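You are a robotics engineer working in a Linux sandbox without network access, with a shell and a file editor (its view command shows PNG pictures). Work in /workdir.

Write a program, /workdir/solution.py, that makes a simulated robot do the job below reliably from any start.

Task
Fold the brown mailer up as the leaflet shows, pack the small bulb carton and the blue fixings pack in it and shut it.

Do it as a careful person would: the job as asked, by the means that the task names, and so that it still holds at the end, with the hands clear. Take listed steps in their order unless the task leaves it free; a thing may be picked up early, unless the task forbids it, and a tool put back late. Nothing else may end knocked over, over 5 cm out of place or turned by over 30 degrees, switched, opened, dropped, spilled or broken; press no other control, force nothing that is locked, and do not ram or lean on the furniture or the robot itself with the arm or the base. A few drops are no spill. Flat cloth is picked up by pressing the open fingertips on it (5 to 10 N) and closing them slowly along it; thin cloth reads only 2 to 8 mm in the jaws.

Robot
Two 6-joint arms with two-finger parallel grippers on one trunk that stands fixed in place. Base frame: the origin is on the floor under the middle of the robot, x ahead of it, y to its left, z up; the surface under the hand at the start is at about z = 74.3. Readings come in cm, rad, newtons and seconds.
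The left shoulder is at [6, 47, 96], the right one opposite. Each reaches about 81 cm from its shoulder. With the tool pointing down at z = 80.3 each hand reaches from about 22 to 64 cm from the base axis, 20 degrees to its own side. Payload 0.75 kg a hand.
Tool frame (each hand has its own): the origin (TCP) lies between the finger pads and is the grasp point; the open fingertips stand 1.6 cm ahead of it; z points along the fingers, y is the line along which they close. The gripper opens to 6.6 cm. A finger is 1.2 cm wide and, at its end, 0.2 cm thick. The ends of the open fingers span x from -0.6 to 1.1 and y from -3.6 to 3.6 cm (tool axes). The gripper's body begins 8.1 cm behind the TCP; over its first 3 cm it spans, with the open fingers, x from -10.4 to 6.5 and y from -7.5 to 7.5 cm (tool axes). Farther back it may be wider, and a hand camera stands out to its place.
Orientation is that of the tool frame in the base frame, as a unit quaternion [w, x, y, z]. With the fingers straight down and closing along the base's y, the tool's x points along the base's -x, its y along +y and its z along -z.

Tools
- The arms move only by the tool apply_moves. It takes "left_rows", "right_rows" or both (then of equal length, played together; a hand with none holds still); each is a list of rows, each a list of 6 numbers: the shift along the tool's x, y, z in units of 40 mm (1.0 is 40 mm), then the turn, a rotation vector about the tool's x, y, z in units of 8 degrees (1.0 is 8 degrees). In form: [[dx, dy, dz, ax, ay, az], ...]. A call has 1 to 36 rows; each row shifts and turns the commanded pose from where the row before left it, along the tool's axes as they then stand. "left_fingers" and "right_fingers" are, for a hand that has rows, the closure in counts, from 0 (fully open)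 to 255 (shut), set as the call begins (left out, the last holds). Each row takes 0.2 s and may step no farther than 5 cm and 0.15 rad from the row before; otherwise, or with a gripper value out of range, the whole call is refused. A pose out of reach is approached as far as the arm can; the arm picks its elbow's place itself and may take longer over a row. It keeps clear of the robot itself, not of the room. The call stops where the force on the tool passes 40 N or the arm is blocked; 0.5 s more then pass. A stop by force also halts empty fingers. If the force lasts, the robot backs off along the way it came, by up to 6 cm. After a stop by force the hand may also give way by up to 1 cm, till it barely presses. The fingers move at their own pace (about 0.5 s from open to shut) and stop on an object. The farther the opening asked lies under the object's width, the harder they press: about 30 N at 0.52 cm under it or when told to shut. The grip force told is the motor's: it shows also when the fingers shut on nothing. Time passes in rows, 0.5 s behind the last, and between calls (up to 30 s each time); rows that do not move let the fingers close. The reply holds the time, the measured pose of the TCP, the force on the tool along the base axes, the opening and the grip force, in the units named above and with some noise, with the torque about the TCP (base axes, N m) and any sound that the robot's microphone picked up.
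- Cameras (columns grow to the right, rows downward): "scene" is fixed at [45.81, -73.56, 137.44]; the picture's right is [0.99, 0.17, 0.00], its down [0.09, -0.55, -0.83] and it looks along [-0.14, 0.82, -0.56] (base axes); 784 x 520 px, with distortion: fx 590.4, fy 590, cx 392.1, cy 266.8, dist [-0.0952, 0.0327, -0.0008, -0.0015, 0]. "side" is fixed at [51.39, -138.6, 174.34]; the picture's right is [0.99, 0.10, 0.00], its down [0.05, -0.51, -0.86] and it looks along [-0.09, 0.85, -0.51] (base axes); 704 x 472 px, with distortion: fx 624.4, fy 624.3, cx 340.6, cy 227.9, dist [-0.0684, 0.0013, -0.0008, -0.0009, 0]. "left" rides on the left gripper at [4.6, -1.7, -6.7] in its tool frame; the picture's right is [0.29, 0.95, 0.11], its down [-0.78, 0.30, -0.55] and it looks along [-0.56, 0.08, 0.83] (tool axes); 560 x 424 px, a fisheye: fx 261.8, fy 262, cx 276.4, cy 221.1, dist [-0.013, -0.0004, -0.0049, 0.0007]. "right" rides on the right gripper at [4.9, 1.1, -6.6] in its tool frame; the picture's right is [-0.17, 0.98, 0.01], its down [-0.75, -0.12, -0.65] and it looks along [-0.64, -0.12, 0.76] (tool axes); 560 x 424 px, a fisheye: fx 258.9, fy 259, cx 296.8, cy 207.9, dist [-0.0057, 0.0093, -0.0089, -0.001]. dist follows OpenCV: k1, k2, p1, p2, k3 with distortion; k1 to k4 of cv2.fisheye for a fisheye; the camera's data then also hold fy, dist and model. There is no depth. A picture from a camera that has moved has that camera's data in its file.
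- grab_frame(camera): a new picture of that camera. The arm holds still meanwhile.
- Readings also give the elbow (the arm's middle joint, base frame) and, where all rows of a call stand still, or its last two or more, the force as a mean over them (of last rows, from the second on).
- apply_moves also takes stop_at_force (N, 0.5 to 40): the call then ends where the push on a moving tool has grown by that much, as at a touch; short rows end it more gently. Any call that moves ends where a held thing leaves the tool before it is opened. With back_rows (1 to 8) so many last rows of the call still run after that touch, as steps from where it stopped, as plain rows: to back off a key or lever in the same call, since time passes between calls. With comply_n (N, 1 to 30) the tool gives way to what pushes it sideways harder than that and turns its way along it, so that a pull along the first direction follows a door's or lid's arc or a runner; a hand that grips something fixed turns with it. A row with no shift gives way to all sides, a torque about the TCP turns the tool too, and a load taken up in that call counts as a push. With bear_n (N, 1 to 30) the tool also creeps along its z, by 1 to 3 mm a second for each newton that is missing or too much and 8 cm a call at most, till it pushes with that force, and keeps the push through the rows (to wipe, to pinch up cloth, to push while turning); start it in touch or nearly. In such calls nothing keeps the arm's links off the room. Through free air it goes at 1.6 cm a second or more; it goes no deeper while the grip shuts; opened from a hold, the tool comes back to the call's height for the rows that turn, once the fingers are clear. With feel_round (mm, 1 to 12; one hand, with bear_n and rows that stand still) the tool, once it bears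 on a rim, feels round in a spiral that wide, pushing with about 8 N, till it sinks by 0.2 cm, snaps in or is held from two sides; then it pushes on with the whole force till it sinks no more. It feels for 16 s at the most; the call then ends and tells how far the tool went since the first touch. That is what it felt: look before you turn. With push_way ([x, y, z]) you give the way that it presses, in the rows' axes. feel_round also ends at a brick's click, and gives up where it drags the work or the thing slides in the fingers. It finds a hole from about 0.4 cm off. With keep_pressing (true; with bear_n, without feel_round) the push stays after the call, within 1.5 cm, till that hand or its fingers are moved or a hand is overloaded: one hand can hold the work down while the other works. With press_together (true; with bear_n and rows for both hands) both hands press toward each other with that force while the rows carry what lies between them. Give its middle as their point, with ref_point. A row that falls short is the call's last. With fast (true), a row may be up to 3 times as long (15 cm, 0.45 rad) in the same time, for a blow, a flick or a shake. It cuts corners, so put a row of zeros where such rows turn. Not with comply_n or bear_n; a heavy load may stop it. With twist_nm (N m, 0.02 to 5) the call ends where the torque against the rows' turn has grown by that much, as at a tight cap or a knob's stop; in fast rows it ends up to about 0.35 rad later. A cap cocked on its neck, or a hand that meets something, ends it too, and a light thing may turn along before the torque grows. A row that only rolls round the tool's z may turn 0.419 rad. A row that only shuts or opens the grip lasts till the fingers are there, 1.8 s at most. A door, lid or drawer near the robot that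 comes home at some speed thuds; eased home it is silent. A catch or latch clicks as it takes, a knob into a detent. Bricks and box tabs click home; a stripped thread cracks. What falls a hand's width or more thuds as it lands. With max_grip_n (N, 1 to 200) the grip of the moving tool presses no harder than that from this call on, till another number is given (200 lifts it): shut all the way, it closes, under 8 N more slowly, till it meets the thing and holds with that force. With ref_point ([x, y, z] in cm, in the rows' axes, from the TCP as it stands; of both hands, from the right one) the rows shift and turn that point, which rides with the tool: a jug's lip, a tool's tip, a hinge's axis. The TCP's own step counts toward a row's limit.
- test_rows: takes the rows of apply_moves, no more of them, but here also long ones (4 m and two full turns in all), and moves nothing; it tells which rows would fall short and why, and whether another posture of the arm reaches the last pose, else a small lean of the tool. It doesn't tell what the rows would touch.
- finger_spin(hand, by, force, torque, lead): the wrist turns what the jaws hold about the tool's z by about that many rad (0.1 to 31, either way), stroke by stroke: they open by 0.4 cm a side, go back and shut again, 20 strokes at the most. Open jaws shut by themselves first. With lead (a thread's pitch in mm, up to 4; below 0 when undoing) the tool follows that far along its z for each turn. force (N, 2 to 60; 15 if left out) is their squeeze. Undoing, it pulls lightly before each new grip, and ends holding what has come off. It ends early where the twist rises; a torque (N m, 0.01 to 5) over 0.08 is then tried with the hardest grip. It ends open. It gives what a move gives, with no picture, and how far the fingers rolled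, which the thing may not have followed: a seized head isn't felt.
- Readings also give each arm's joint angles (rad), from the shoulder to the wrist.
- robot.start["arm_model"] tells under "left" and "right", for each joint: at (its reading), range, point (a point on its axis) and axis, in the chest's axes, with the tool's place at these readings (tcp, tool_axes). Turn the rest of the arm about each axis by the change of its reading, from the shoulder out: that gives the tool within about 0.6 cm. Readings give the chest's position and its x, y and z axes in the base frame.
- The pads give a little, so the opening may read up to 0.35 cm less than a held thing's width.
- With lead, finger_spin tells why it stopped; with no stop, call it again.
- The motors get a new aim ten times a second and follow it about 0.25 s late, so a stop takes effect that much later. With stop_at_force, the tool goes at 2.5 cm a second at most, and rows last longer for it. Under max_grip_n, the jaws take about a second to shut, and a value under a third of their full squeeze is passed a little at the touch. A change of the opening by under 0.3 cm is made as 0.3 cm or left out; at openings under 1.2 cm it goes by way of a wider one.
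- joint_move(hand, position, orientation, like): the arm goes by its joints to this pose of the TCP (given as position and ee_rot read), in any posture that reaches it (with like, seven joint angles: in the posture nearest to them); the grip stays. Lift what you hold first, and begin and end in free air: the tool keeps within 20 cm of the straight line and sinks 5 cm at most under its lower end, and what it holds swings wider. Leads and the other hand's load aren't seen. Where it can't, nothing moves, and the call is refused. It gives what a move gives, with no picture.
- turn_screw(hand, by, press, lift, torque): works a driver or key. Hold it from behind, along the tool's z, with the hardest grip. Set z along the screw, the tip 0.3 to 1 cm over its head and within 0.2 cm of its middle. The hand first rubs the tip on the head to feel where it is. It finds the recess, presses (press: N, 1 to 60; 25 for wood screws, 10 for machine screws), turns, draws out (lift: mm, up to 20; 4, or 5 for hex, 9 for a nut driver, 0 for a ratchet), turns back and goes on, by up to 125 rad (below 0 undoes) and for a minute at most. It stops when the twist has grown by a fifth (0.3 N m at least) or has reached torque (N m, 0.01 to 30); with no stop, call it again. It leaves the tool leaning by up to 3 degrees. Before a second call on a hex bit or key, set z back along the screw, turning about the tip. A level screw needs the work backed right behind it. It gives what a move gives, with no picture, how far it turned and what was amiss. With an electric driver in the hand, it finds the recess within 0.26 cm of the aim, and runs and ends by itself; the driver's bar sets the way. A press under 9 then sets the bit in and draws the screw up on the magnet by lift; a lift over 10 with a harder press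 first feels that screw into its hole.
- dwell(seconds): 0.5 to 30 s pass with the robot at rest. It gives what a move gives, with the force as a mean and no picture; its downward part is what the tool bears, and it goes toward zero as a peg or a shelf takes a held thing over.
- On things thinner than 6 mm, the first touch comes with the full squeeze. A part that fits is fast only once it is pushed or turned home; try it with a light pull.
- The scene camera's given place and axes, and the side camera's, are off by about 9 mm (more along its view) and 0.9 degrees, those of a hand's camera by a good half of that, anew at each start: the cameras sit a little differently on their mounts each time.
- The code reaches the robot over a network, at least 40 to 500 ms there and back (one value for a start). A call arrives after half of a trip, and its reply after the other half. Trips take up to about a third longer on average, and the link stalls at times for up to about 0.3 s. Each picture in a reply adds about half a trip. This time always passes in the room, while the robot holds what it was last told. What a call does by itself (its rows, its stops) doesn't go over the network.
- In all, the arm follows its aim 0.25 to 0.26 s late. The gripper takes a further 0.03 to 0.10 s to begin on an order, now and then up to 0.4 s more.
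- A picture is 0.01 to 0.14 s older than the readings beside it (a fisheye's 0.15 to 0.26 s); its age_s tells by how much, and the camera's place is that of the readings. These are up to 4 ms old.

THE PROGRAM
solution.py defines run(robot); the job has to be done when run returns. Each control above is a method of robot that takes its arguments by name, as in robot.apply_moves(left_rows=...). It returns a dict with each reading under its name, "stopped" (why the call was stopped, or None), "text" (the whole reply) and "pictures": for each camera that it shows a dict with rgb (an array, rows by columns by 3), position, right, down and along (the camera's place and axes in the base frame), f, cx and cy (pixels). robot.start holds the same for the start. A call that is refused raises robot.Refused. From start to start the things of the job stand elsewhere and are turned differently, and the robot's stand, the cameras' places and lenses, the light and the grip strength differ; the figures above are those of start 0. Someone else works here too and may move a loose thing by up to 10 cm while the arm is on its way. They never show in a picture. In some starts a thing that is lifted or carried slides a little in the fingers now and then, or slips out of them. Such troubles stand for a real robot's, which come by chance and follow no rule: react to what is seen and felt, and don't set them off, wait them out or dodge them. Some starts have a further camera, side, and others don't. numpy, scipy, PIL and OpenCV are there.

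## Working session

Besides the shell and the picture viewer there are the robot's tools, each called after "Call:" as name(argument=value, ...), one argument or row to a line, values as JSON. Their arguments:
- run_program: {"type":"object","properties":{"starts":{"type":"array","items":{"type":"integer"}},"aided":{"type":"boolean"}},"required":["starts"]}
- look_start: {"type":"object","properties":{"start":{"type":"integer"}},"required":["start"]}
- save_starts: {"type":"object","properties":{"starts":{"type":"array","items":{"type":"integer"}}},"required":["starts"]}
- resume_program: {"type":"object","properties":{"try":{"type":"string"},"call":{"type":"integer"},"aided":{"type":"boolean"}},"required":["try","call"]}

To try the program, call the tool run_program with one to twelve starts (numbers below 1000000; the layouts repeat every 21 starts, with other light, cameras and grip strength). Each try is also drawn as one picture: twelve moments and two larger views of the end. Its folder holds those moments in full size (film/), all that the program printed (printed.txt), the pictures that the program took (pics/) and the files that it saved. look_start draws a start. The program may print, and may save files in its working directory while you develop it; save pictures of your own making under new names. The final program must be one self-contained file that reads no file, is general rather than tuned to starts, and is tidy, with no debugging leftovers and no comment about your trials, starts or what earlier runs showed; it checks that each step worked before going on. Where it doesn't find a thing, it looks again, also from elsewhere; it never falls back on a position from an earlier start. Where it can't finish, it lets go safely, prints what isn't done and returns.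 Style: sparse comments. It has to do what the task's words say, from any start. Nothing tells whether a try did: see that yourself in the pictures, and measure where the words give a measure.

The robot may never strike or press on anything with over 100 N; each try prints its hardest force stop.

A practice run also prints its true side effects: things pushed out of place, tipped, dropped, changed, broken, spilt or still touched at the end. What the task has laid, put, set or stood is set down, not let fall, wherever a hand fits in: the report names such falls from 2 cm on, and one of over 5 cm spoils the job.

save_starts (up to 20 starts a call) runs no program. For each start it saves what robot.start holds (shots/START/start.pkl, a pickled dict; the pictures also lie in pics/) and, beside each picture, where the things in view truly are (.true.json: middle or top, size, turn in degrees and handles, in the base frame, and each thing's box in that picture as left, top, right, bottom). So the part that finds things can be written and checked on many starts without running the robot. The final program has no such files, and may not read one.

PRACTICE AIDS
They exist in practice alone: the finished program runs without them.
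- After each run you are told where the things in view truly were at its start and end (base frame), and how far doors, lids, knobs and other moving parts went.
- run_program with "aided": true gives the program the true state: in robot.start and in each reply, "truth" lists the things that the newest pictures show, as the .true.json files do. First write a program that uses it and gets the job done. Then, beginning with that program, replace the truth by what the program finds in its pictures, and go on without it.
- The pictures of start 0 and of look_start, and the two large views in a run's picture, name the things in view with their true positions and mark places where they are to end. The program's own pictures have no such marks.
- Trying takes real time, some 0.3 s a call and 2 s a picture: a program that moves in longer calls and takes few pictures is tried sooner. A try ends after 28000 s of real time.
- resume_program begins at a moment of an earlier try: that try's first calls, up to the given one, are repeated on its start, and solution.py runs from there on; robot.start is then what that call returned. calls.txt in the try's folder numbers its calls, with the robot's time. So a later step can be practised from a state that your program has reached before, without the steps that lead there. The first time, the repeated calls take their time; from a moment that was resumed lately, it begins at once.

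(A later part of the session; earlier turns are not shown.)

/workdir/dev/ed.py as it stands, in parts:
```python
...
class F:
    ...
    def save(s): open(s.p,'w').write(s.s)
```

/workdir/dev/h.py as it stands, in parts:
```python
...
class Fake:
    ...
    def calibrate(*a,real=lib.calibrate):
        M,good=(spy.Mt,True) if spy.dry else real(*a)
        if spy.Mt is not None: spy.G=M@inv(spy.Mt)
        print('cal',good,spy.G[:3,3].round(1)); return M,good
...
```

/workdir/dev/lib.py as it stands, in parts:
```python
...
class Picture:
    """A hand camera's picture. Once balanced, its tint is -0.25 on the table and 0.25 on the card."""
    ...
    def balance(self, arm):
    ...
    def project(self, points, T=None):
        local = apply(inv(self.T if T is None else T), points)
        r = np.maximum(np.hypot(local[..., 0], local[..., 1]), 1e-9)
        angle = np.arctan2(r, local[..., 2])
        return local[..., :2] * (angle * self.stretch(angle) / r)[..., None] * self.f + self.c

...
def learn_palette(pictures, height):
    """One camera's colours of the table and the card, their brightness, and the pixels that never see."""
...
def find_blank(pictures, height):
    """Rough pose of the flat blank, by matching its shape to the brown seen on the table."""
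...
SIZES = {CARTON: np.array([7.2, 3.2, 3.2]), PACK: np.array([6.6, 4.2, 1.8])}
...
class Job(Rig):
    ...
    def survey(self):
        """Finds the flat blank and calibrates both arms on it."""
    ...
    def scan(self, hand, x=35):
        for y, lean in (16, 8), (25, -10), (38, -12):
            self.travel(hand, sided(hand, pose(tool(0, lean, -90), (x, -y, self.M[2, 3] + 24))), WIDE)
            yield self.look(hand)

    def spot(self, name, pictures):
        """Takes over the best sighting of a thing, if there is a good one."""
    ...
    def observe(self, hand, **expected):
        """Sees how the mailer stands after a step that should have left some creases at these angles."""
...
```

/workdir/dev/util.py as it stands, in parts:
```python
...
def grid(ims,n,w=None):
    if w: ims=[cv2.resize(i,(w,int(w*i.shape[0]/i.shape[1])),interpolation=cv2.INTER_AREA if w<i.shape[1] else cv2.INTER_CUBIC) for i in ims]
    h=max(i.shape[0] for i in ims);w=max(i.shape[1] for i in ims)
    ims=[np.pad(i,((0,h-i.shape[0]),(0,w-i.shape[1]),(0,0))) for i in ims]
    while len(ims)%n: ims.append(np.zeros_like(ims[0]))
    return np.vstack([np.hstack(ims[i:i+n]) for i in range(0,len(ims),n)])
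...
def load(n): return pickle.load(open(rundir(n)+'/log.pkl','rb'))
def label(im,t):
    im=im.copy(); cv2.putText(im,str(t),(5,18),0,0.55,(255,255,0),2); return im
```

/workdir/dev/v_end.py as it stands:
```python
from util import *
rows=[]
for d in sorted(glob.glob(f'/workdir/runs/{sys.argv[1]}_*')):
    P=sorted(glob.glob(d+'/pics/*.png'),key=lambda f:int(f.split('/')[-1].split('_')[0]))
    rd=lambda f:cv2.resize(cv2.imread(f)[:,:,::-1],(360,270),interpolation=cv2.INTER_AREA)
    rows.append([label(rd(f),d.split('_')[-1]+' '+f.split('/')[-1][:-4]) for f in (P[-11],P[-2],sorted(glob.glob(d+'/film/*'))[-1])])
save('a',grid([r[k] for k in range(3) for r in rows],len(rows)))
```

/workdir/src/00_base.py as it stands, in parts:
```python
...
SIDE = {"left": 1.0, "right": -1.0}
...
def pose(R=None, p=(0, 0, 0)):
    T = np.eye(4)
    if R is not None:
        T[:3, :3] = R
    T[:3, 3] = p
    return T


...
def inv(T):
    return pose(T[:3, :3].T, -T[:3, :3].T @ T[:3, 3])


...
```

View /workdir/tmp/a.png

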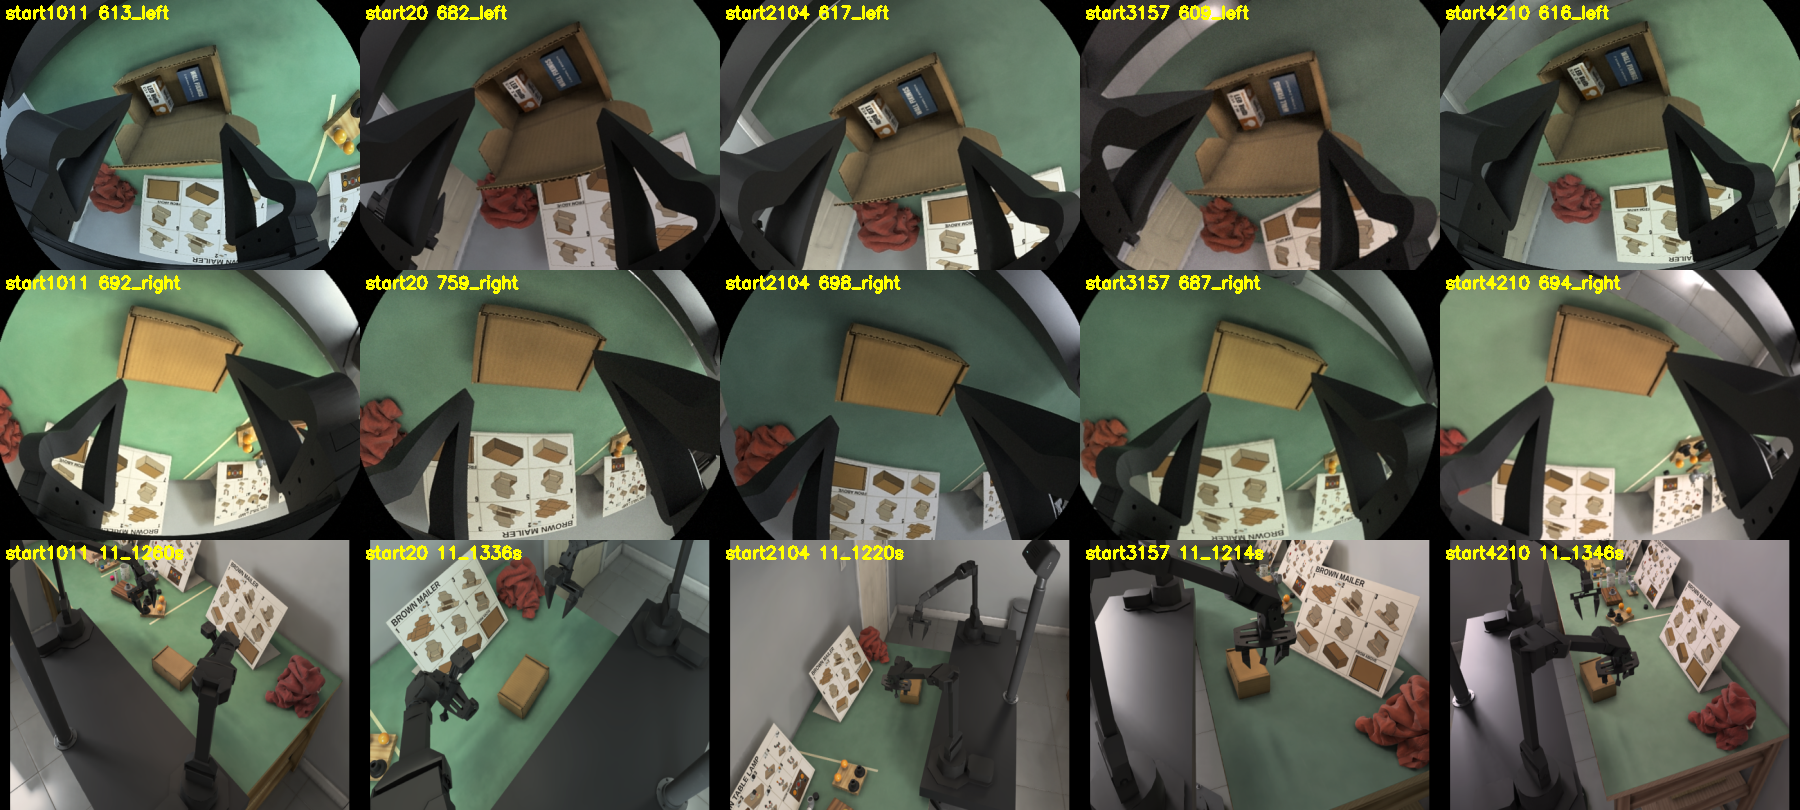

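Call:
run_program(
  starts=[5006,6018,7007,8018,9007],
)

```text
start 5006: the program ran to its end; ended at 1407 s after 700 calls; force stops 0; side effects: none; picture: runs/069_start5006/film.png
truly, at the start (base frame, cm): brown mailer middle [36.7, 12.2, 73.4], turned -73.0 degrees; small bulb carton middle [38.6, -15.2, 74.9], turned -94.0 degrees; brown mailer inside top [37.0, 12.3, 73.6], turned -73.0 degrees; blue fixings pack middle [40.7, 35.4, 74.2], turned -117.0 degrees; brown mailer left back ear middle [41.2, 25.4, 73.4], turned to 0.0 degrees (shut 90.0, open 0.0); brown mailer left wall top middle [32.2, 27.1, 73.4], turned to 0.0 degrees (shut 90.0, open 0.0); brown mailer left outer wall middle [33.2, 24.0, 73.4], turned to -0.0 degrees (shut 90.0, open 0.0); brown mailer left inner wall middle [31.3, 30.1, 73.4], turned to 0.0 degrees (shut 90.0, open 0.0); brown mailer left lid wing middle [49.5, 26.8, 73.4], turned to 0.0 degrees (shut 90.0, open 0.0); brown mailer left front ear middle [25.6, 20.8, 73.4], turned to -0.0 degrees (shut 90.0, open 0.0); brown mailer back wall middle [44.6, 14.6, 73.4], turned to -0.0 degrees (shut 90.0, open 0.0); brown mailer right front ear middle [32.1, -1.0, 73.4], turned to -0.0 degrees (shut 90.0, open 0.0); brown mailer lid middle [52.4, 16.9, 73.4], turned to -0.0 degrees (shut 90.0, open 0.0); brown mailer right outer wall middle [40.2, 0.5, 73.4], turned to -0.0 degrees (shut 90.0, open 0.0); brown mailer front wall middle [28.7, 9.8, 73.4], turned to 0.0 degrees (shut 90.0, open 0.0); brown mailer right wall top middle [41.1, -2.6, 73.4], turned to 0.0 degrees (shut 90.0, open 0.0)
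truly, at the end (base frame, cm): brown mailer middle [37.2, -0.2, 73.4], turned -83.0 degrees; small bulb carton middle [38.4, -4.2, 75.2], turned -173.0 degrees; brown mailer inside top [37.6, -0.1, 73.6], turned -83.0 degrees; blue fixings pack middle [37.3, 3.3, 74.5], turned 6.0 degrees; brown mailer right wall top middle [38.4, -9.1, 79.3], turned to 80.3 degrees (shut 90.0, open 0.0); brown mailer left wall top middle [36.1, 8.8, 79.3], turned to 83.1 degrees (shut 90.0, open 0.0); brown mailer right outer wall middle [38.4, -9.5, 76.4], turned to 89.6 degrees (shut 90.0, open 0.0); brown mailer left back ear middle [39.0, 9.1, 76.1], turned to 89.5 degrees (shut 90.0, open 0.0); brown mailer right inner wall middle [38.4, -8.8, 76.5], turned to 98.9 degrees (shut 90.0, open 0.0); brown mailer right lid wing middle [38.4, -8.2, 76.9], turned to 92.2 degrees (shut 90.0, open 0.0); brown mailer left outer wall middle [36.0, 9.1, 76.4], turned to 89.6 degrees (shut 90.0, open 0.0); brown mailer right front ear middle [35.4, -9.5, 76.2], turned to 89.5 degrees (shut 90.0, open 0.0); brown mailer left inner wall middle [36.1, 8.4, 76.5], turned to 96.2 degrees (shut 90.0, open 0.0); brown mailer right back ear middle [41.4, -8.7, 76.1], turned to 89.5 degrees (shut 90.0, open 0.0); brown mailer left lid wing middle [36.3, 7.7, 76.9], turned to 95.6 degrees (shut 90.0, open 0.0); brown mailer left front ear middle [33.1, 8.4, 76.2], turned to 89.5 degrees (shut 90.0, open 0.0)
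truly, parts that move: brown mailer left back ear turns from 90 (shut) to 0 (open) degrees: 0 at the start, -27.8 to 156.3 on the way, 89.5 at the end; brown mailer left wall top turns from 90 (shut) to 0 (open) degrees: 0 at the start, -0.1 to 99 on the way, 83.1 at the end; brown mailer left outer wall turns from 90 (shut) to 0 (open) degrees: -0 at the start, -0 to 90.5 on the way, 89.6 at the end; brown mailer left inner wall turns from 90 (shut) to 0 (open) degrees: 0 at the start, 0 to 107.3 on the way, 96.2 at the end; brown mailer left lid wing turns from 90 (shut) to 0 (open) degrees: 0 at the start, 0 to 165.4 on the way, 95.6 at the end; brown mailer left front ear turns from 90 (shut) to 0 (open) degrees: -0 at the start, -22.5 to 157.7 on the way, 89.5 at the end; brown mailer back wall turns from 90 (shut) to 0 (open) degrees: -0 at the start, -0 to 144.8 on the way, 91 at the end; brown mailer right front ear turns from 90 (shut) to 0 (open) degrees: -0 at the start, -22.5 to 155.9 on the way, 89.5 at the end
The mailer is folded, packed and shut.

start 6018: the program ran to its end; ended at 1248 s after 619 calls; force stops 0; side effects: none; picture: runs/069_start6018/film.png
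truly, at the start (base frame, cm): brown mailer middle [34.0, -6.4, 74.1], turned -88.0 degrees; small bulb carton middle [31.1, -35.5, 75.4], turned -76.0 degrees; brown mailer inside top [34.4, -6.4, 74.2], turned -88.0 degrees; blue fixings pack middle [35.5, 29.2, 74.8], turned -104.0 degrees; brown mailer right inner wall middle [34.5, -25.1, 74.1], turned to 0.0 degrees (shut 90.0, open 0.0); brown mailer right wall top middle [34.4, -21.9, 74.1], turned to 0.0 degrees (shut 90.0, open 0.0); brown mailer right outer wall middle [34.3, -18.7, 74.1], turned to -0.0 degrees (shut 90.0, open 0.0); brown mailer right front ear middle [26.1, -18.0, 74.1], turned to -0.0 degrees (shut 90.0, open 0.0); brown mailer left front ear middle [25.5, 4.7, 74.1], turned to -0.0 degrees (shut 90.0, open 0.0); brown mailer right back ear middle [42.5, -17.5, 74.1], turned to 0.0 degrees (shut 90.0, open 0.0); brown mailer left wall top middle [33.5, 9.1, 74.1], turned to 0.0 degrees (shut 90.0, open 0.0); brown mailer left outer wall middle [33.6, 5.8, 74.1], turned to -0.0 degrees (shut 90.0, open 0.0); brown mailer left inner wall middle [33.4, 12.2, 74.1], turned to 0.0 degrees (shut 90.0, open 0.0); brown mailer front wall middle [25.7, -6.7, 74.1], turned to 0.0 degrees (shut 90.0, open 0.0); brown mailer left back ear middle [41.8, 5.2, 74.1], turned to 0.0 degrees (shut 90.0, open 0.0); brown mailer right lid wing middle [50.8, -16.3, 74.1], turned to 0.0 degrees (shut 90.0, open 0.0)
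truly, at the end (base frame, cm): brown mailer middle [34.6, 0.3, 74.1], turned -83.0 degrees; small bulb carton middle [35.8, -4.3, 75.7], turned 6.0 degrees; brown mailer inside top [35.0, 0.4, 74.2], turned -83.0 degrees; blue fixings pack middle [34.9, 3.7, 75.1], turned -174.0 degrees; brown mailer left wall top middle [33.5, 9.3, 79.9], turned to 84.2 degrees (shut 90.0, open 0.0); brown mailer right wall top middle [35.7, -8.6, 80.0], turned to 80.5 degrees (shut 90.0, open 0.0); brown mailer left back ear middle [36.5, 9.6, 76.8], turned to 89.5 degrees (shut 90.0, open 0.0); brown mailer left outer wall middle [33.5, 9.6, 77.0], turned to 89.5 degrees (shut 90.0, open 0.0); brown mailer right outer wall middle [35.7, -9.0, 77.0], turned to 89.6 degrees (shut 90.0, open 0.0); brown mailer left inner wall middle [33.6, 8.9, 77.1], turned to 95.0 degrees (shut 90.0, open 0.0); brown mailer left lid wing middle [33.7, 8.3, 77.6], turned to 95.2 degrees (shut 90.0, open 0.0); brown mailer right inner wall middle [35.7, -8.3, 77.2], turned to 98.7 degrees (shut 90.0, open 0.0); brown mailer right lid wing middle [35.7, -7.7, 77.6], turned to 92.9 degrees (shut 90.0, open 0.0); brown mailer right front ear middle [32.7, -9.0, 76.9], turned to 89.5 degrees (shut 90.0, open 0.0); brown mailer right back ear middle [38.7, -8.3, 76.8], turned to 89.5 degrees (shut 90.0, open 0.0); brown mailer left front ear middle [30.5, 8.9, 76.9], turned to 89.5 degrees (shut 90.0, open 0.0)
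truly, parts that move: brown mailer right inner wall turns from 90 (shut) to 0 (open) degrees: 0 at the start, 0 to 106.5 on the way, 98.7 at the end; brown mailer right wall top turns from 90 (shut) to 0 (open) degrees: 0 at the start, -0.1 to 99.3 on the way, 80.5 at the end; brown mailer right outer wall turns from 90 (shut) to 0 (open) degrees: -0 at the start, -0 to 90.4 on the way, 89.6 at the end; brown mailer right front ear turns from 90 (shut) to 0 (open) degrees: -0 at the start, -18.6 to 153 on the way, 89.5 at the end; brown mailer left front ear turns from 90 (shut) to 0 (open) degrees: -0 at the start, -18.6 to 160.8 on the way, 89.5 at the end; brown mailer right back ear turns from 90 (shut) to 0 (open) degrees: 0 at the start, -27.8 to 151.2 on the way, 89.5 at the end; brown mailer left wall top turns from 90 (shut) to 0 (open) degrees: 0 at the start, -0.1 to 98.8 on the way, 84.2 at the end; brown mailer left outer wall turns from 90 (shut) to 0 (open) degrees: -0 at the start, -0.1 to 90.6 on the way, 89.5 at the end
The mailer is folded, packed and shut.

start 7007: the program ran to its end; ended at 143 s after 76 calls; force stops 0; side effects: none; picture: runs/069_start7007/film.png
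truly, at the start (base frame, cm): brown mailer middle [38.6, -6.1, 74.7], turned -106.0 degrees; small bulb carton middle [36.7, -35.5, 76.2], turned -110.0 degrees; brown mailer inside top [39.0, -6.2, 74.8], turned -106.0 degrees; blue fixings pack middle [36.9, 21.5, 75.5], turned -67.0 degrees; brown mailer left front ear middle [33.8, 7.1, 74.7], turned to -0.0 degrees (shut 90.0, open 0.0); brown mailer left outer wall middle [41.9, 5.7, 74.7], turned to -0.0 degrees (shut 90.0, open 0.0); brown mailer right inner wall middle [33.5, -24.1, 74.7], turned to 0.0 degrees (shut 90.0, open 0.0); brown mailer front wall middle [30.6, -3.8, 74.7], turned to 0.0 degrees (shut 90.0, open 0.0); brown mailer left wall top middle [42.8, 8.8, 74.7], turned to 0.0 degrees (shut 90.0, open 0.0); brown mailer right back ear middle [43.4, -19.2, 74.7], turned to 0.0 degrees (shut 90.0, open 0.0); brown mailer right wall top middle [34.4, -21.0, 74.7], turned to 0.0 degrees (shut 90.0, open 0.0); brown mailer left inner wall middle [43.7, 11.9, 74.7], turned to 0.0 degrees (shut 90.0, open 0.0); brown mailer right lid wing middle [51.7, -20.5, 74.7], turned to 0.0 degrees (shut 90.0, open 0.0); brown mailer right outer wall middle [35.3, -17.9, 74.7], turned to -0.0 degrees (shut 90.0, open 0.0); brown mailer left back ear middle [49.5, 2.6, 74.7], turned to 0.0 degrees (shut 90.0, open 0.0); brown mailer back wall middle [46.6, -8.3, 74.7], turned to -0.0 degrees (shut 90.0, open 0.0)
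truly, at the end (base frame, cm): brown mailer middle [38.6, -6.1, 74.7], turned -106.0 degrees; small bulb carton middle [36.7, -35.5, 76.2], turned -110.0 degrees; brown mailer inside top [39.0, -6.2, 74.8], turned -106.0 degrees; blue fixings pack middle [36.9, 21.5, 75.5], turned -67.0 degrees; brown mailer right inner wall middle [33.5, -24.1, 74.7], turned to 0.0 degrees (shut 90.0, open 0.0); brown mailer right wall top middle [34.4, -21.0, 74.7], turned to 0.0 degrees (shut 90.0, open 0.0); brown mailer right outer wall middle [35.3, -17.9, 74.7], turned to -0.0 degrees (shut 90.0, open 0.0); brown mailer right front ear middle [27.6, -14.8, 74.7], turned to -0.0 degrees (shut 90.0, open 0.0); brown mailer right back ear middle [43.4, -19.2, 74.7], turned to 0.0 degrees (shut 90.0, open 0.0); brown mailer left inner wall middle [43.7, 11.9, 74.7], turned to 0.0 degrees (shut 90.0, open 0.0); brown mailer left front ear middle [33.8, 7.1, 74.7], turned to -0.0 degrees (shut 90.0, open 0.0); brown mailer right lid wing middle [51.7, -20.5, 74.7], turned to 0.0 degrees (shut 90.0, open 0.0); brown mailer left wall top middle [42.8, 8.8, 74.7], turned to 0.0 degrees (shut 90.0, open 0.0); brown mailer front wall middle [30.6, -3.8, 74.7], turned to 0.0 degrees (shut 90.0, open 0.0); brown mailer back wall middle [46.6, -8.3, 74.7], turned to -0.0 degrees (shut 90.0, open 0.0); brown mailer left outer wall middle [41.9, 5.7, 74.7], turned to -0.0 degrees (shut 90.0, open 0.0)
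truly, parts that move: brown mailer left front ear turns from 90 (shut) to 0 (open) degrees: -0 at the start, -0 to -0 on the way, -0 at the end; brown mailer left outer wall turns from 90 (shut) to 0 (open) degrees: -0 at the start, -0 to -0 on the way, -0 at the end; brown mailer right inner wall turns from 90 (shut) to 0 (open) degrees: 0 at the start, 0 to 0 on the way, 0 at the end; brown mailer front wall turns from 90 (shut) to 0 (open) degrees: 0 at the start, 0 to 0 on the way, 0 at the end; brown mailer left wall top turns from 90 (shut) to 0 (open) degrees: 0 at the start, 0 to 0 on the way, 0 at the end; brown mailer right back ear turns from 90 (shut) to 0 (open) degrees: 0 at the start, 0 to 0 on the way, 0 at the end; brown mailer right wall top turns from 90 (shut) to 0 (open) degrees: 0 at the start, 0 to 0 on the way, 0 at the end; brown mailer left inner wall turns from 90 (shut) to 0 (open) degrees: 0 at the start, 0 to 0 on the way, 0 at the end
Stopped: the flat mailer was not found. Not done: laying the mailer ready, raising the front and back walls, folding the side walls, packing the bulb carton, packing the fixings pack, shutting the lid.

start 8018: the program ran to its end; ended at 1277 s after 661 calls; force stops 0; side effects: none; picture: runs/069_start8018/film.png
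truly, at the start (base frame, cm): brown mailer middle [33.1, -2.1, 73.6], turned -119.0 degrees; small bulb carton middle [33.2, -34.0, 75.2], turned -90.0 degrees; brown mailer inside top [33.5, -2.3, 73.8], turned -119.0 degrees; blue fixings pack middle [35.7, 24.7, 74.3], turned -91.0 degrees; brown mailer right back ear middle [34.7, -16.0, 73.6], turned to 0.0 degrees (shut 90.0, open 0.0); brown mailer right lid wing middle [42.5, -19.2, 73.6], turned to 0.0 degrees (shut 90.0, open 0.0); brown mailer left front ear middle [31.5, 11.8, 73.6], turned to -0.0 degrees (shut 90.0, open 0.0); brown mailer right outer wall middle [27.2, -12.8, 73.6], turned to -0.0 degrees (shut 90.0, open 0.0); brown mailer left outer wall middle [39.1, 8.6, 73.6], turned to -0.0 degrees (shut 90.0, open 0.0); brown mailer back wall middle [40.4, -6.2, 73.6], turned to -0.0 degrees (shut 90.0, open 0.0); brown mailer left wall top middle [40.7, 11.4, 73.6], turned to 0.0 degrees (shut 90.0, open 0.0); brown mailer right wall top middle [25.6, -15.7, 73.6], turned to 0.0 degrees (shut 90.0, open 0.0); brown mailer lid middle [47.5, -10.1, 73.6], turned to -0.0 degrees (shut 90.0, open 0.0); brown mailer left inner wall middle [42.2, 14.2, 73.6], turned to 0.0 degrees (shut 90.0, open 0.0); brown mailer right inner wall middle [24.1, -18.4, 73.6], turned to 0.0 degrees (shut 90.0, open 0.0); brown mailer front wall middle [25.9, 1.9, 73.6], turned to 0.0 degrees (shut 90.0, open 0.0)
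truly, at the end (base frame, cm): brown mailer middle [36.2, 0.2, 73.6], turned -85.0 degrees; small bulb carton middle [36.7, -3.9, 75.5], turned 5.0 degrees; brown mailer inside top [36.6, 0.2, 73.8], turned -85.0 degrees; blue fixings pack middle [36.7, 3.5, 74.6], turned -177.0 degrees; brown mailer right wall top middle [36.9, -8.8, 79.5], turned to 81.2 degrees (shut 90.0, open 0.0); brown mailer left wall top middle [35.4, 9.1, 79.5], turned to 82.7 degrees (shut 90.0, open 0.0); brown mailer right outer wall middle [36.9, -9.2, 76.6], turned to 89.6 degrees (shut 90.0, open 0.0); brown mailer left outer wall middle [35.4, 9.5, 76.6], turned to 89.6 degrees (shut 90.0, open 0.0); brown mailer left back ear middle [38.4, 9.4, 76.4], turned to 89.5 degrees (shut 90.0, open 0.0); brown mailer right inner wall middle [36.9, -8.5, 76.7], turned to 98.0 degrees (shut 90.0, open 0.0); brown mailer left inner wall middle [35.4, 8.8, 76.7], turned to 96.5 degrees (shut 90.0, open 0.0); brown mailer left lid wing middle [35.6, 8.1, 77.1], turned to 95.4 degrees (shut 90.0, open 0.0); brown mailer right lid wing middle [36.9, -7.8, 77.1], turned to 95.2 degrees (shut 90.0, open 0.0); brown mailer right front ear middle [33.8, -9.1, 76.4], turned to 89.5 degrees (shut 90.0, open 0.0); brown mailer right back ear middle [39.9, -8.6, 76.4], turned to 89.5 degrees (shut 90.0, open 0.0); brown mailer left front ear middle [32.4, 8.9, 76.4], turned to 89.5 degrees (shut 90.0, open 0.0)
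truly, parts that move: brown mailer right back ear turns from 90 (shut) to 0 (open) degrees: 0 at the start, -38.8 to 148.6 on the way, 89.5 at the end; brown mailer right lid wing turns from 90 (shut) to 0 (open) degrees: 0 at the start, 0 to 164.8 on the way, 95.2 at the end; brown mailer left front ear turns from 90 (shut) to 0 (open) degrees: -0 at the start, -20.7 to 162.8 on the way, 89.5 at the end; brown mailer right outer wall turns from 90 (shut) to 0 (open) degrees: -0 at the start, -0.1 to 90.4 on the way, 89.6 at the end; brown mailer left outer wall turns from 90 (shut) to 0 (open) degrees: -0 at the start, -0.1 to 90.5 on the way, 89.6 at the end; brown mailer back wall turns from 90 (shut) to 0 (open) degrees: -0 at the start, -0.1 to 145.3 on the way, 91.1 at the end; brown mailer left wall top turns from 90 (shut) to 0 (open) degrees: 0 at the start, -0.1 to 99.2 on the way, 82.7 at the end; brown mailer right wall top turns from 90 (shut) to 0 (open) degrees: 0 at the start, -0.3 to 99.2 on the way, 81.2 at the end
The mailer is folded, packed and shut.

start 9007: the program ran to its end; ended at 1259 s after 670 calls; force stops 0; side effects: none; picture: runs/069_start9007/film.png
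truly, at the start (base frame, cm): brown mailer middle [38.5, 7.6, 74.2], turned -109.0 degrees; small bulb carton middle [36.5, 29.1, 75.5], turned -77.0 degrees; brown mailer inside top [38.9, 7.5, 74.3], turned -109.0 degrees; blue fixings pack middle [40.3, -28.9, 74.9], turned -42.0 degrees; brown mailer right wall top middle [33.5, -7.1, 74.2], turned to 0.0 degrees (shut 90.0, open 0.0); brown mailer right inner wall middle [32.5, -10.1, 74.2], turned to 0.0 degrees (shut 90.0, open 0.0); brown mailer right outer wall middle [34.5, -4.0, 74.2], turned to -0.0 degrees (shut 90.0, open 0.0); brown mailer right back ear middle [42.5, -5.8, 74.2], turned to 0.0 degrees (shut 90.0, open 0.0); brown mailer right front ear middle [27.1, -0.5, 74.2], turned to -0.0 degrees (shut 90.0, open 0.0); brown mailer front wall middle [30.7, 10.3, 74.2], turned to 0.0 degrees (shut 90.0, open 0.0); brown mailer right lid wing middle [50.8, -7.5, 74.2], turned to 0.0 degrees (shut 90.0, open 0.0); brown mailer left front ear middle [34.4, 21.0, 74.2], turned to -0.0 degrees (shut 90.0, open 0.0); brown mailer back wall middle [46.4, 4.9, 74.2], turned to -0.0 degrees (shut 90.0, open 0.0); brown mailer left outer wall middle [42.4, 19.2, 74.2], turned to -0.0 degrees (shut 90.0, open 0.0); brown mailer left wall top middle [43.5, 22.3, 74.2], turned to 0.0 degrees (shut 90.0, open 0.0); brown mailer lid middle [54.1, 2.3, 74.2], turned to -0.0 degrees (shut 90.0, open 0.0)
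truly, at the end (base frame, cm): brown mailer middle [36.2, -0.1, 74.2], turned -85.0 degrees; small bulb carton middle [36.4, 4.0, 75.8], turned -176.0 degrees; blue fixings pack middle [37.4, -4.0, 75.2], turned -176.0 degrees; brown mailer right wall top middle [37.0, -9.1, 80.0], turned to 80.7 degrees (shut 90.0, open 0.0); brown mailer left wall top middle [35.5, 8.9, 80.0], turned to 81.1 degrees (shut 90.0, open 0.0); brown mailer right outer wall middle [37.0, -9.4, 77.1], turned to 89.6 degrees (shut 90.0, open 0.0); brown mailer left outer wall middle [35.5, 9.2, 77.1], turned to 89.6 degrees (shut 90.0, open 0.0); brown mailer left back ear middle [38.5, 9.1, 76.9], turned to 89.5 degrees (shut 90.0, open 0.0); brown mailer right inner wall middle [37.0, -8.7, 77.2], turned to 98.5 degrees (shut 90.0, open 0.0); brown mailer right lid wing middle [37.0, -8.1, 77.6], turned to 95.0 degrees (shut 90.0, open 0.0); brown mailer left inner wall middle [35.5, 8.5, 77.2], turned to 98.1 degrees (shut 90.0, open 0.0); brown mailer right back ear middle [40.0, -8.8, 76.9], turned to 89.5 degrees (shut 90.0, open 0.0); brown mailer left lid wing middle [35.7, 7.9, 77.6], turned to 95.4 degrees (shut 90.0, open 0.0); brown mailer left front ear middle [32.4, 8.6, 77.0], turned to 89.5 degrees (shut 90.0, open 0.0); brown mailer lid middle [36.3, -0.1, 79.7], turned to 91.5 degrees (shut 90.0, open 0.0); brown mailer back wall middle [41.6, 0.3, 77.1], turned to 91.1 degrees (shut 90.0, open 0.0)
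truly, parts that move: brown mailer right wall top turns from 90 (shut) to 0 (open) degrees: 0 at the start, -0.1 to 99.1 on the way, 80.7 at the end; brown mailer right inner wall turns from 90 (shut) to 0 (open) degrees: 0 at the start, 0 to 107.3 on the way, 98.5 at the end; brown mailer right outer wall turns from 90 (shut) to 0 (open) degrees: -0 at the start, -0.1 to 90.5 on the way, 89.6 at the end; brown mailer right back ear turns from 90 (shut) to 0 (open) degrees: 0 at the start, -32.1 to 152.1 on the way, 89.5 at the end; brown mailer right front ear turns from 90 (shut) to 0 (open) degrees: -0 at the start, -27.8 to 155.9 on the way, 89.5 at the end; brown mailer front wall turns from 90 (shut) to 0 (open) degrees: 0 at the start, 0 to 148.4 on the way, 89.4 at the end; brown mailer right lid wing turns from 90 (shut) to 0 (open) degrees: 0 at the start, 0 to 166.6 on the way, 95 at the end; brown mailer left front ear turns from 90 (shut) to 0 (open) degrees: -0 at the start, -27.8 to 156.7 on the way, 89.5 at the end
The mailer is folded, packed and shut.
```

```bash
cd /workdir/dev && python3 v_end.py 069
```

```text
(no output)
```

View /workdir/tmp/a.png

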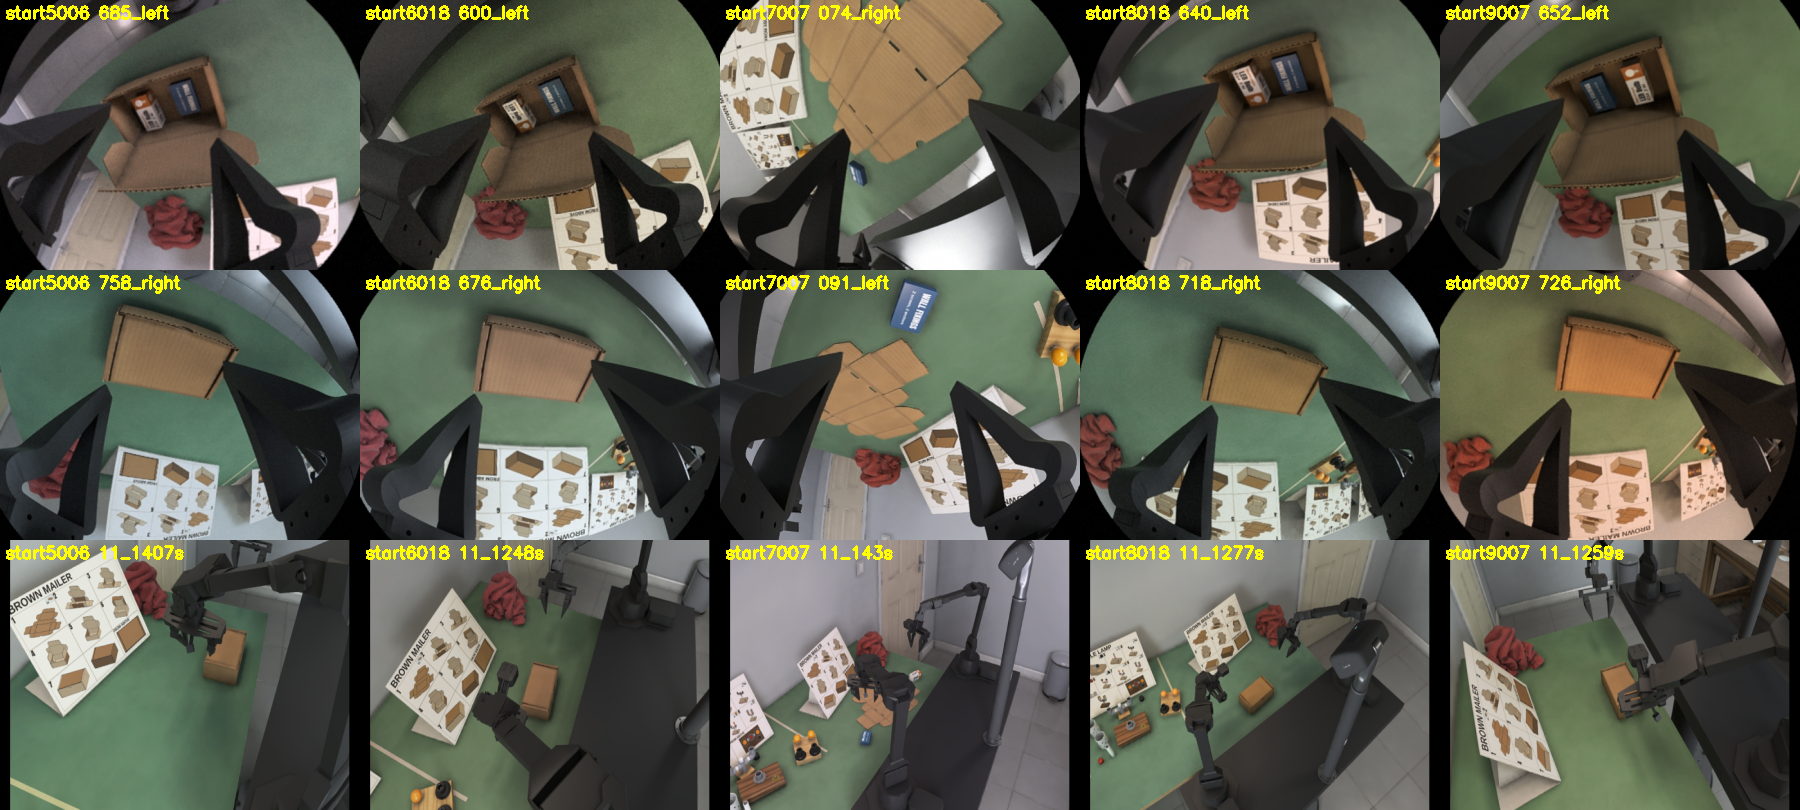

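```bash
cd /workdir && dev/mk 1 <<'E' 2>&1 | tail -3
def main(j,s):
    j.survey(); scans=[p for h in SIDE for p in j.scan(h)]
    for n in SIZES: j.spot(n,scans)
    j.observe('left')
E
```

```text
cal True [0. 0. 0.]
calls 42 time 55
```

Call:
run_program(
  starts=[7007],
  aided=true,
)

```text
start 7007: the program ran to its end; ended at 122 s after 66 calls; force stops 0; side effects: none; picture: runs/070_start7007/film.png
truly, at the start (base frame, cm): brown mailer middle [38.6, -6.1, 74.7], turned -106.0 degrees; small bulb carton middle [36.7, -35.5, 76.2], turned -110.0 degrees; brown mailer inside top [39.0, -6.2, 74.8], turned -106.0 degrees; blue fixings pack middle [36.9, 21.5, 75.5], turned -67.0 degrees; brown mailer left front ear middle [33.8, 7.1, 74.7], turned to -0.0 degrees (shut 90.0, open 0.0); brown mailer left outer wall middle [41.9, 5.7, 74.7], turned to -0.0 degrees (shut 90.0, open 0.0); brown mailer right inner wall middle [33.5, -24.1, 74.7], turned to 0.0 degrees (shut 90.0, open 0.0); brown mailer front wall middle [30.6, -3.8, 74.7], turned to 0.0 degrees (shut 90.0, open 0.0); brown mailer left wall top middle [42.8, 8.8, 74.7], turned to 0.0 degrees (shut 90.0, open 0.0); brown mailer right back ear middle [43.4, -19.2, 74.7], turned to 0.0 degrees (shut 90.0, open 0.0); brown mailer right wall top middle [34.4, -21.0, 74.7], turned to 0.0 degrees (shut 90.0, open 0.0); brown mailer left inner wall middle [43.7, 11.9, 74.7], turned to 0.0 degrees (shut 90.0, open 0.0); brown mailer right lid wing middle [51.7, -20.5, 74.7], turned to 0.0 degrees (shut 90.0, open 0.0); brown mailer right outer wall middle [35.3, -17.9, 74.7], turned to -0.0 degrees (shut 90.0, open 0.0); brown mailer left back ear middle [49.5, 2.6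, 74.7], turned to 0.0 degrees (shut 90.0, open 0.0); brown mailer back wall middle [46.6, -8.3, 74.7], turned to -0.0 degrees (shut 90.0, open 0.0)
truly, at the end (base frame, cm): brown mailer middle [38.6, -6.1, 74.7], turned -106.0 degrees; small bulb carton middle [36.7, -35.5, 76.2], turned -110.0 degrees; brown mailer inside top [39.0, -6.2, 74.8], turned -106.0 degrees; blue fixings pack middle [36.9, 21.5, 75.5], turned -67.0 degrees; brown mailer right back ear middle [43.4, -19.2, 74.7], turned to 0.0 degrees (shut 90.0, open 0.0); brown mailer right wall top middle [34.4, -21.0, 74.7], turned to 0.0 degrees (shut 90.0, open 0.0); brown mailer right inner wall middle [33.5, -24.1, 74.7], turned to 0.0 degrees (shut 90.0, open 0.0); brown mailer left inner wall middle [43.7, 11.9, 74.7], turned to 0.0 degrees (shut 90.0, open 0.0); brown mailer right outer wall middle [35.3, -17.9, 74.7], turned to -0.0 degrees (shut 90.0, open 0.0); brown mailer left wall top middle [42.8, 8.8, 74.7], turned to 0.0 degrees (shut 90.0, open 0.0); brown mailer right lid wing middle [51.7, -20.5, 74.7], turned to 0.0 degrees (shut 90.0, open 0.0); brown mailer left outer wall middle [41.9, 5.7, 74.7], turned to -0.0 degrees (shut 90.0, open 0.0); brown mailer left front ear middle [33.8, 7.1, 74.7], turned to -0.0 degrees (shut 90.0, open 0.0); brown mailer right front ear middle [27.6, -14.8, 74.7], turned to -0.0 degrees (shut 90.0, open 0.0); brown mailer back wall middle [46.6, -8.3, 74.7], turned to -0.0 degrees (shut 90.0, open 0.0); brown mailer left back ear middle [49.5, 2.6, 74.7], turned to 0.0 degrees (shut 90.0, open 0.0)
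truly, parts that move: brown mailer left front ear turns from 90 (shut) to 0 (open) degrees: -0 at the start, -0 to -0 on the way, -0 at the end; brown mailer left outer wall turns from 90 (shut) to 0 (open) degrees: -0 at the start, -0 to -0 on the way, -0 at the end; brown mailer right inner wall turns from 90 (shut) to 0 (open) degrees: 0 at the start, 0 to 0 on the way, 0 at the end; brown mailer front wall turns from 90 (shut) to 0 (open) degrees: 0 at the start, 0 to 0 on the way, 0 at the end; brown mailer left wall top turns from 90 (shut) to 0 (open) degrees: 0 at the start, 0 to 0 on the way, 0 at the end; brown mailer right back ear turns from 90 (shut) to 0 (open) degrees: 0 at the start, 0 to 0 on the way, 0 at the end; brown mailer right wall top turns from 90 (shut) to 0 (open) degrees: 0 at the start, 0 to 0 on the way, 0 at the end; brown mailer left inner wall turns from 90 (shut) to 0 (open) degrees: 0 at the start, 0 to 0 on the way, 0 at the end
```

```bash
cd /workdir && cp tmp/solution_068.py solution.py; dev/o | cut -c1-300; cat dev/t_cal.py
```

```text
== runs/070_start7007
cal False [ 0.1 -1.8 -0.1]|cal True [ 0.5 -0.1 -0.2]|60 rton37,-36|60 pack38,21|66 main
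import pickle,sys,time
import util as U
from lib import *
np.set_printoptions(precision=2,suppress=True,linewidth=200)
for s in range(20):
    st=U.start(s); Mt=U.flat_pose(U.truth(s)); M=find_blank([Picture(st['pictures'][h]) for h in SIDE],74.3); D=inv(Mt)@M
    print(s,D[:2,3].round(1),round(deg(np.arctan2(D[1,0],D[0,0]))),end=' | ')
print()
for run,s in (('6.6',6),('6.18',18),('3',7)):
    class R: start=U.start(s)
    rig=Rig(R); pics={h:[] for h in SIDE}; t=time.time()
    for e in U.load(run):
        if e['kind']=='pic' and e['cam'] in SIDE and (run=='3' or e['tag']=='blank') and len(pics[e['cam']])<8 and e['last'][e['cam']+'_opening']>6.5:
            p=Picture(e['pic']); p.q=np.delete(e['last'][e['cam']+'_joint angles'],2); pics[e['cam']].append(p)
    M=find_blank([Picture(R.start['pictures'][h]) for h in SIDE],74.3)
    M,ok=calibrate(rig.arms,pics,M); D=inv(U.flat_pose(U.truth(s)))@M
    print(run,ok,D[:3,3],deg(np.arctan2(D[1,0],D[0,0])).round(2),[(a.offset*1000).round() for a in rig.arms.values()],round(time.time()-t,1))
```

```bash
cd /workdir/dev && cat > t_cal.py <<'E'
from h import *
def survey_pics(run,k=0):
    L=[e for e in U.load(run) if e['kind']=='pic' and 'tour' in e['where']][16*k:16*k+16]
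    arms=copy.deepcopy(L[0]['state']['arms']); P={h:[] for h in SIDE}
    for e in L:
        a=e['state']['arms'][e['cam']]; p=Picture(e['pic']); p.T,p.q=a.pose@a.mount,a.q; P[e['cam']].append(p)
    for h,a in arms.items():
        a.palette=learn_palette(P[h],74.3)
        for p in P[h]: p.balance(a)
    return arms,P,L[-1]['Mt']
if __name__=='__main__':
  real=lib.fit_camera; rec=[]
  def spyfit(*a): r=real(*a); rec.append((a,r)); return r
  lib.fit_camera=spyfit; ls=lib.least_squares; last=[]
  def spyls(*a,**k): r=ls(*a,**k); last[:]=[r]; return r
  lib.least_squares=spyls
  for arg in sys.argv[1].split(','):
    run,_,k=arg.partition(':'); arms,P,Mt=survey_pics(run,int(k or 0)); rec.clear()
    M0=find_blank(P['left']+P['right'],74.3); M,good=calibrate(arms,P,M0); D=inv(Mt)@M
    print(arg,good,'rough',(inv(Mt)@M0)[:2,3].round(1),'fit',D[:3,3].round(1),'med',np.median(abs(last[0].fun)).round(2),'x',abs(last[0].x[4:]).max().round(1),'fing',*[r[2] for a,r in rec[:16]],'| sup',*[r[2] for a,r in rec[-16:]],'light',[round(float(a.palette[2])) for a in arms.values()])
    if len(sys.argv)>2:
        print([r[2] for a,r in rec[16:]]); print(last[0].x.round(1)); print(last[0].fun[24:].reshape(-1,6).round(0).tolist())
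        ims=[]
        for (a,r),(fa,fr) in zip(rec[-16:],rec[:16]):
            p=a[0]; im=np.clip(p.rgb*1.3,0,255).astype(np.uint8)
            for q in p.project(a[2],r[0]): cv2.circle(im,tuple(np.round(q).astype(int)),2,(255,255,0),-1)
            for q in p.project(fa[2],fr[0]): cv2.circle(im,tuple(np.round(q).astype(int)),1,(255,0,255),-1)
            ims.append(U.label(im,r[2]))
        U.save('a',U.grid(ims,4,440))
E
python3 t_cal.py 70.7007:1,65.43,65.50; python3 t_cal.py 70.7007 v | sed 's/np.int64//g'
```

```text
70.7007:1 True rough [-1.3  0.7] fit [ 0.6 -0.3 -0.2] med 0.9 x 2.1 fing 64 67 67 68 39 68 43 67 67 68 68 68 30 67 53 66 | sup 74 219 248 150 115 209 268 191 213 156 191 187 132 246 140 222 light [115, 119]
65.43 True rough [0.6 0.5] fit [ 0.  -0.1 -0.1] med 0.73 x 1.5 fing 65 68 66 68 35 50 38 68 66 66 68 68 39 65 41 68 | sup 45 153 228 126 126 214 257 196 171 129 180 155 189 161 138 201 light [113, 120]
65.50 True rough [-0.  -1.3] fit [-0.6  0.9 -0.2] med 0.89 x 4.0 fing 68 68 66 68 41 68 44 68 68 65 63 68 35 68 37 68 | sup 138 147 145 164 107 186 91 183 76 203 227 125 145 194 242 188 light [130, 136]
70.7007 False rough [-0.9  0.9] fit [ 0.5 -1.1 -0.1] med 0.19 x 2.7 fing 66 67 68 68 38 67 36 68 67 67 66 67 33 67 41 67 | sup 6 220 17 11 13 34 20 17 109 28 2 0 5 6 0 16 light [114, 115]
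[(45), (219), (28), (27), (11), (45), (42), (36), (212), (47), (32), (55), (15), (39), (1), (44), (6), (220), (23), (31), (22), (29), (27), (20), (212), (48), (4), (20), (5), (12), (0), (29), (6), (220), (17), (11), (13), (34), (20), (17), (109), (28), (2), (0), (5), (6), (0), (16)]
[ 1.4 -2.   0.2  0.   1.1  0.6 -0.8  0.  -0.8  2.7 -0.   0.1 -0.5 -0.4  0.1 -0.3  0.2  0.4 -0.6 -1.7  0.6  1.7 -0.2 -0.4 -0.1  0.2  0.3  1.6]
[[0.0, 0.0, 0.0, -0.0, 0.0, 0.0], [0.0, -0.0, -0.0, 0.0, -0.0, -0.0], [-0.0, -0.0, 0.0, -0.0, -0.0, -0.0], [0.0, 0.0, 0.0, -0.0, -0.0, 1.0]]
```

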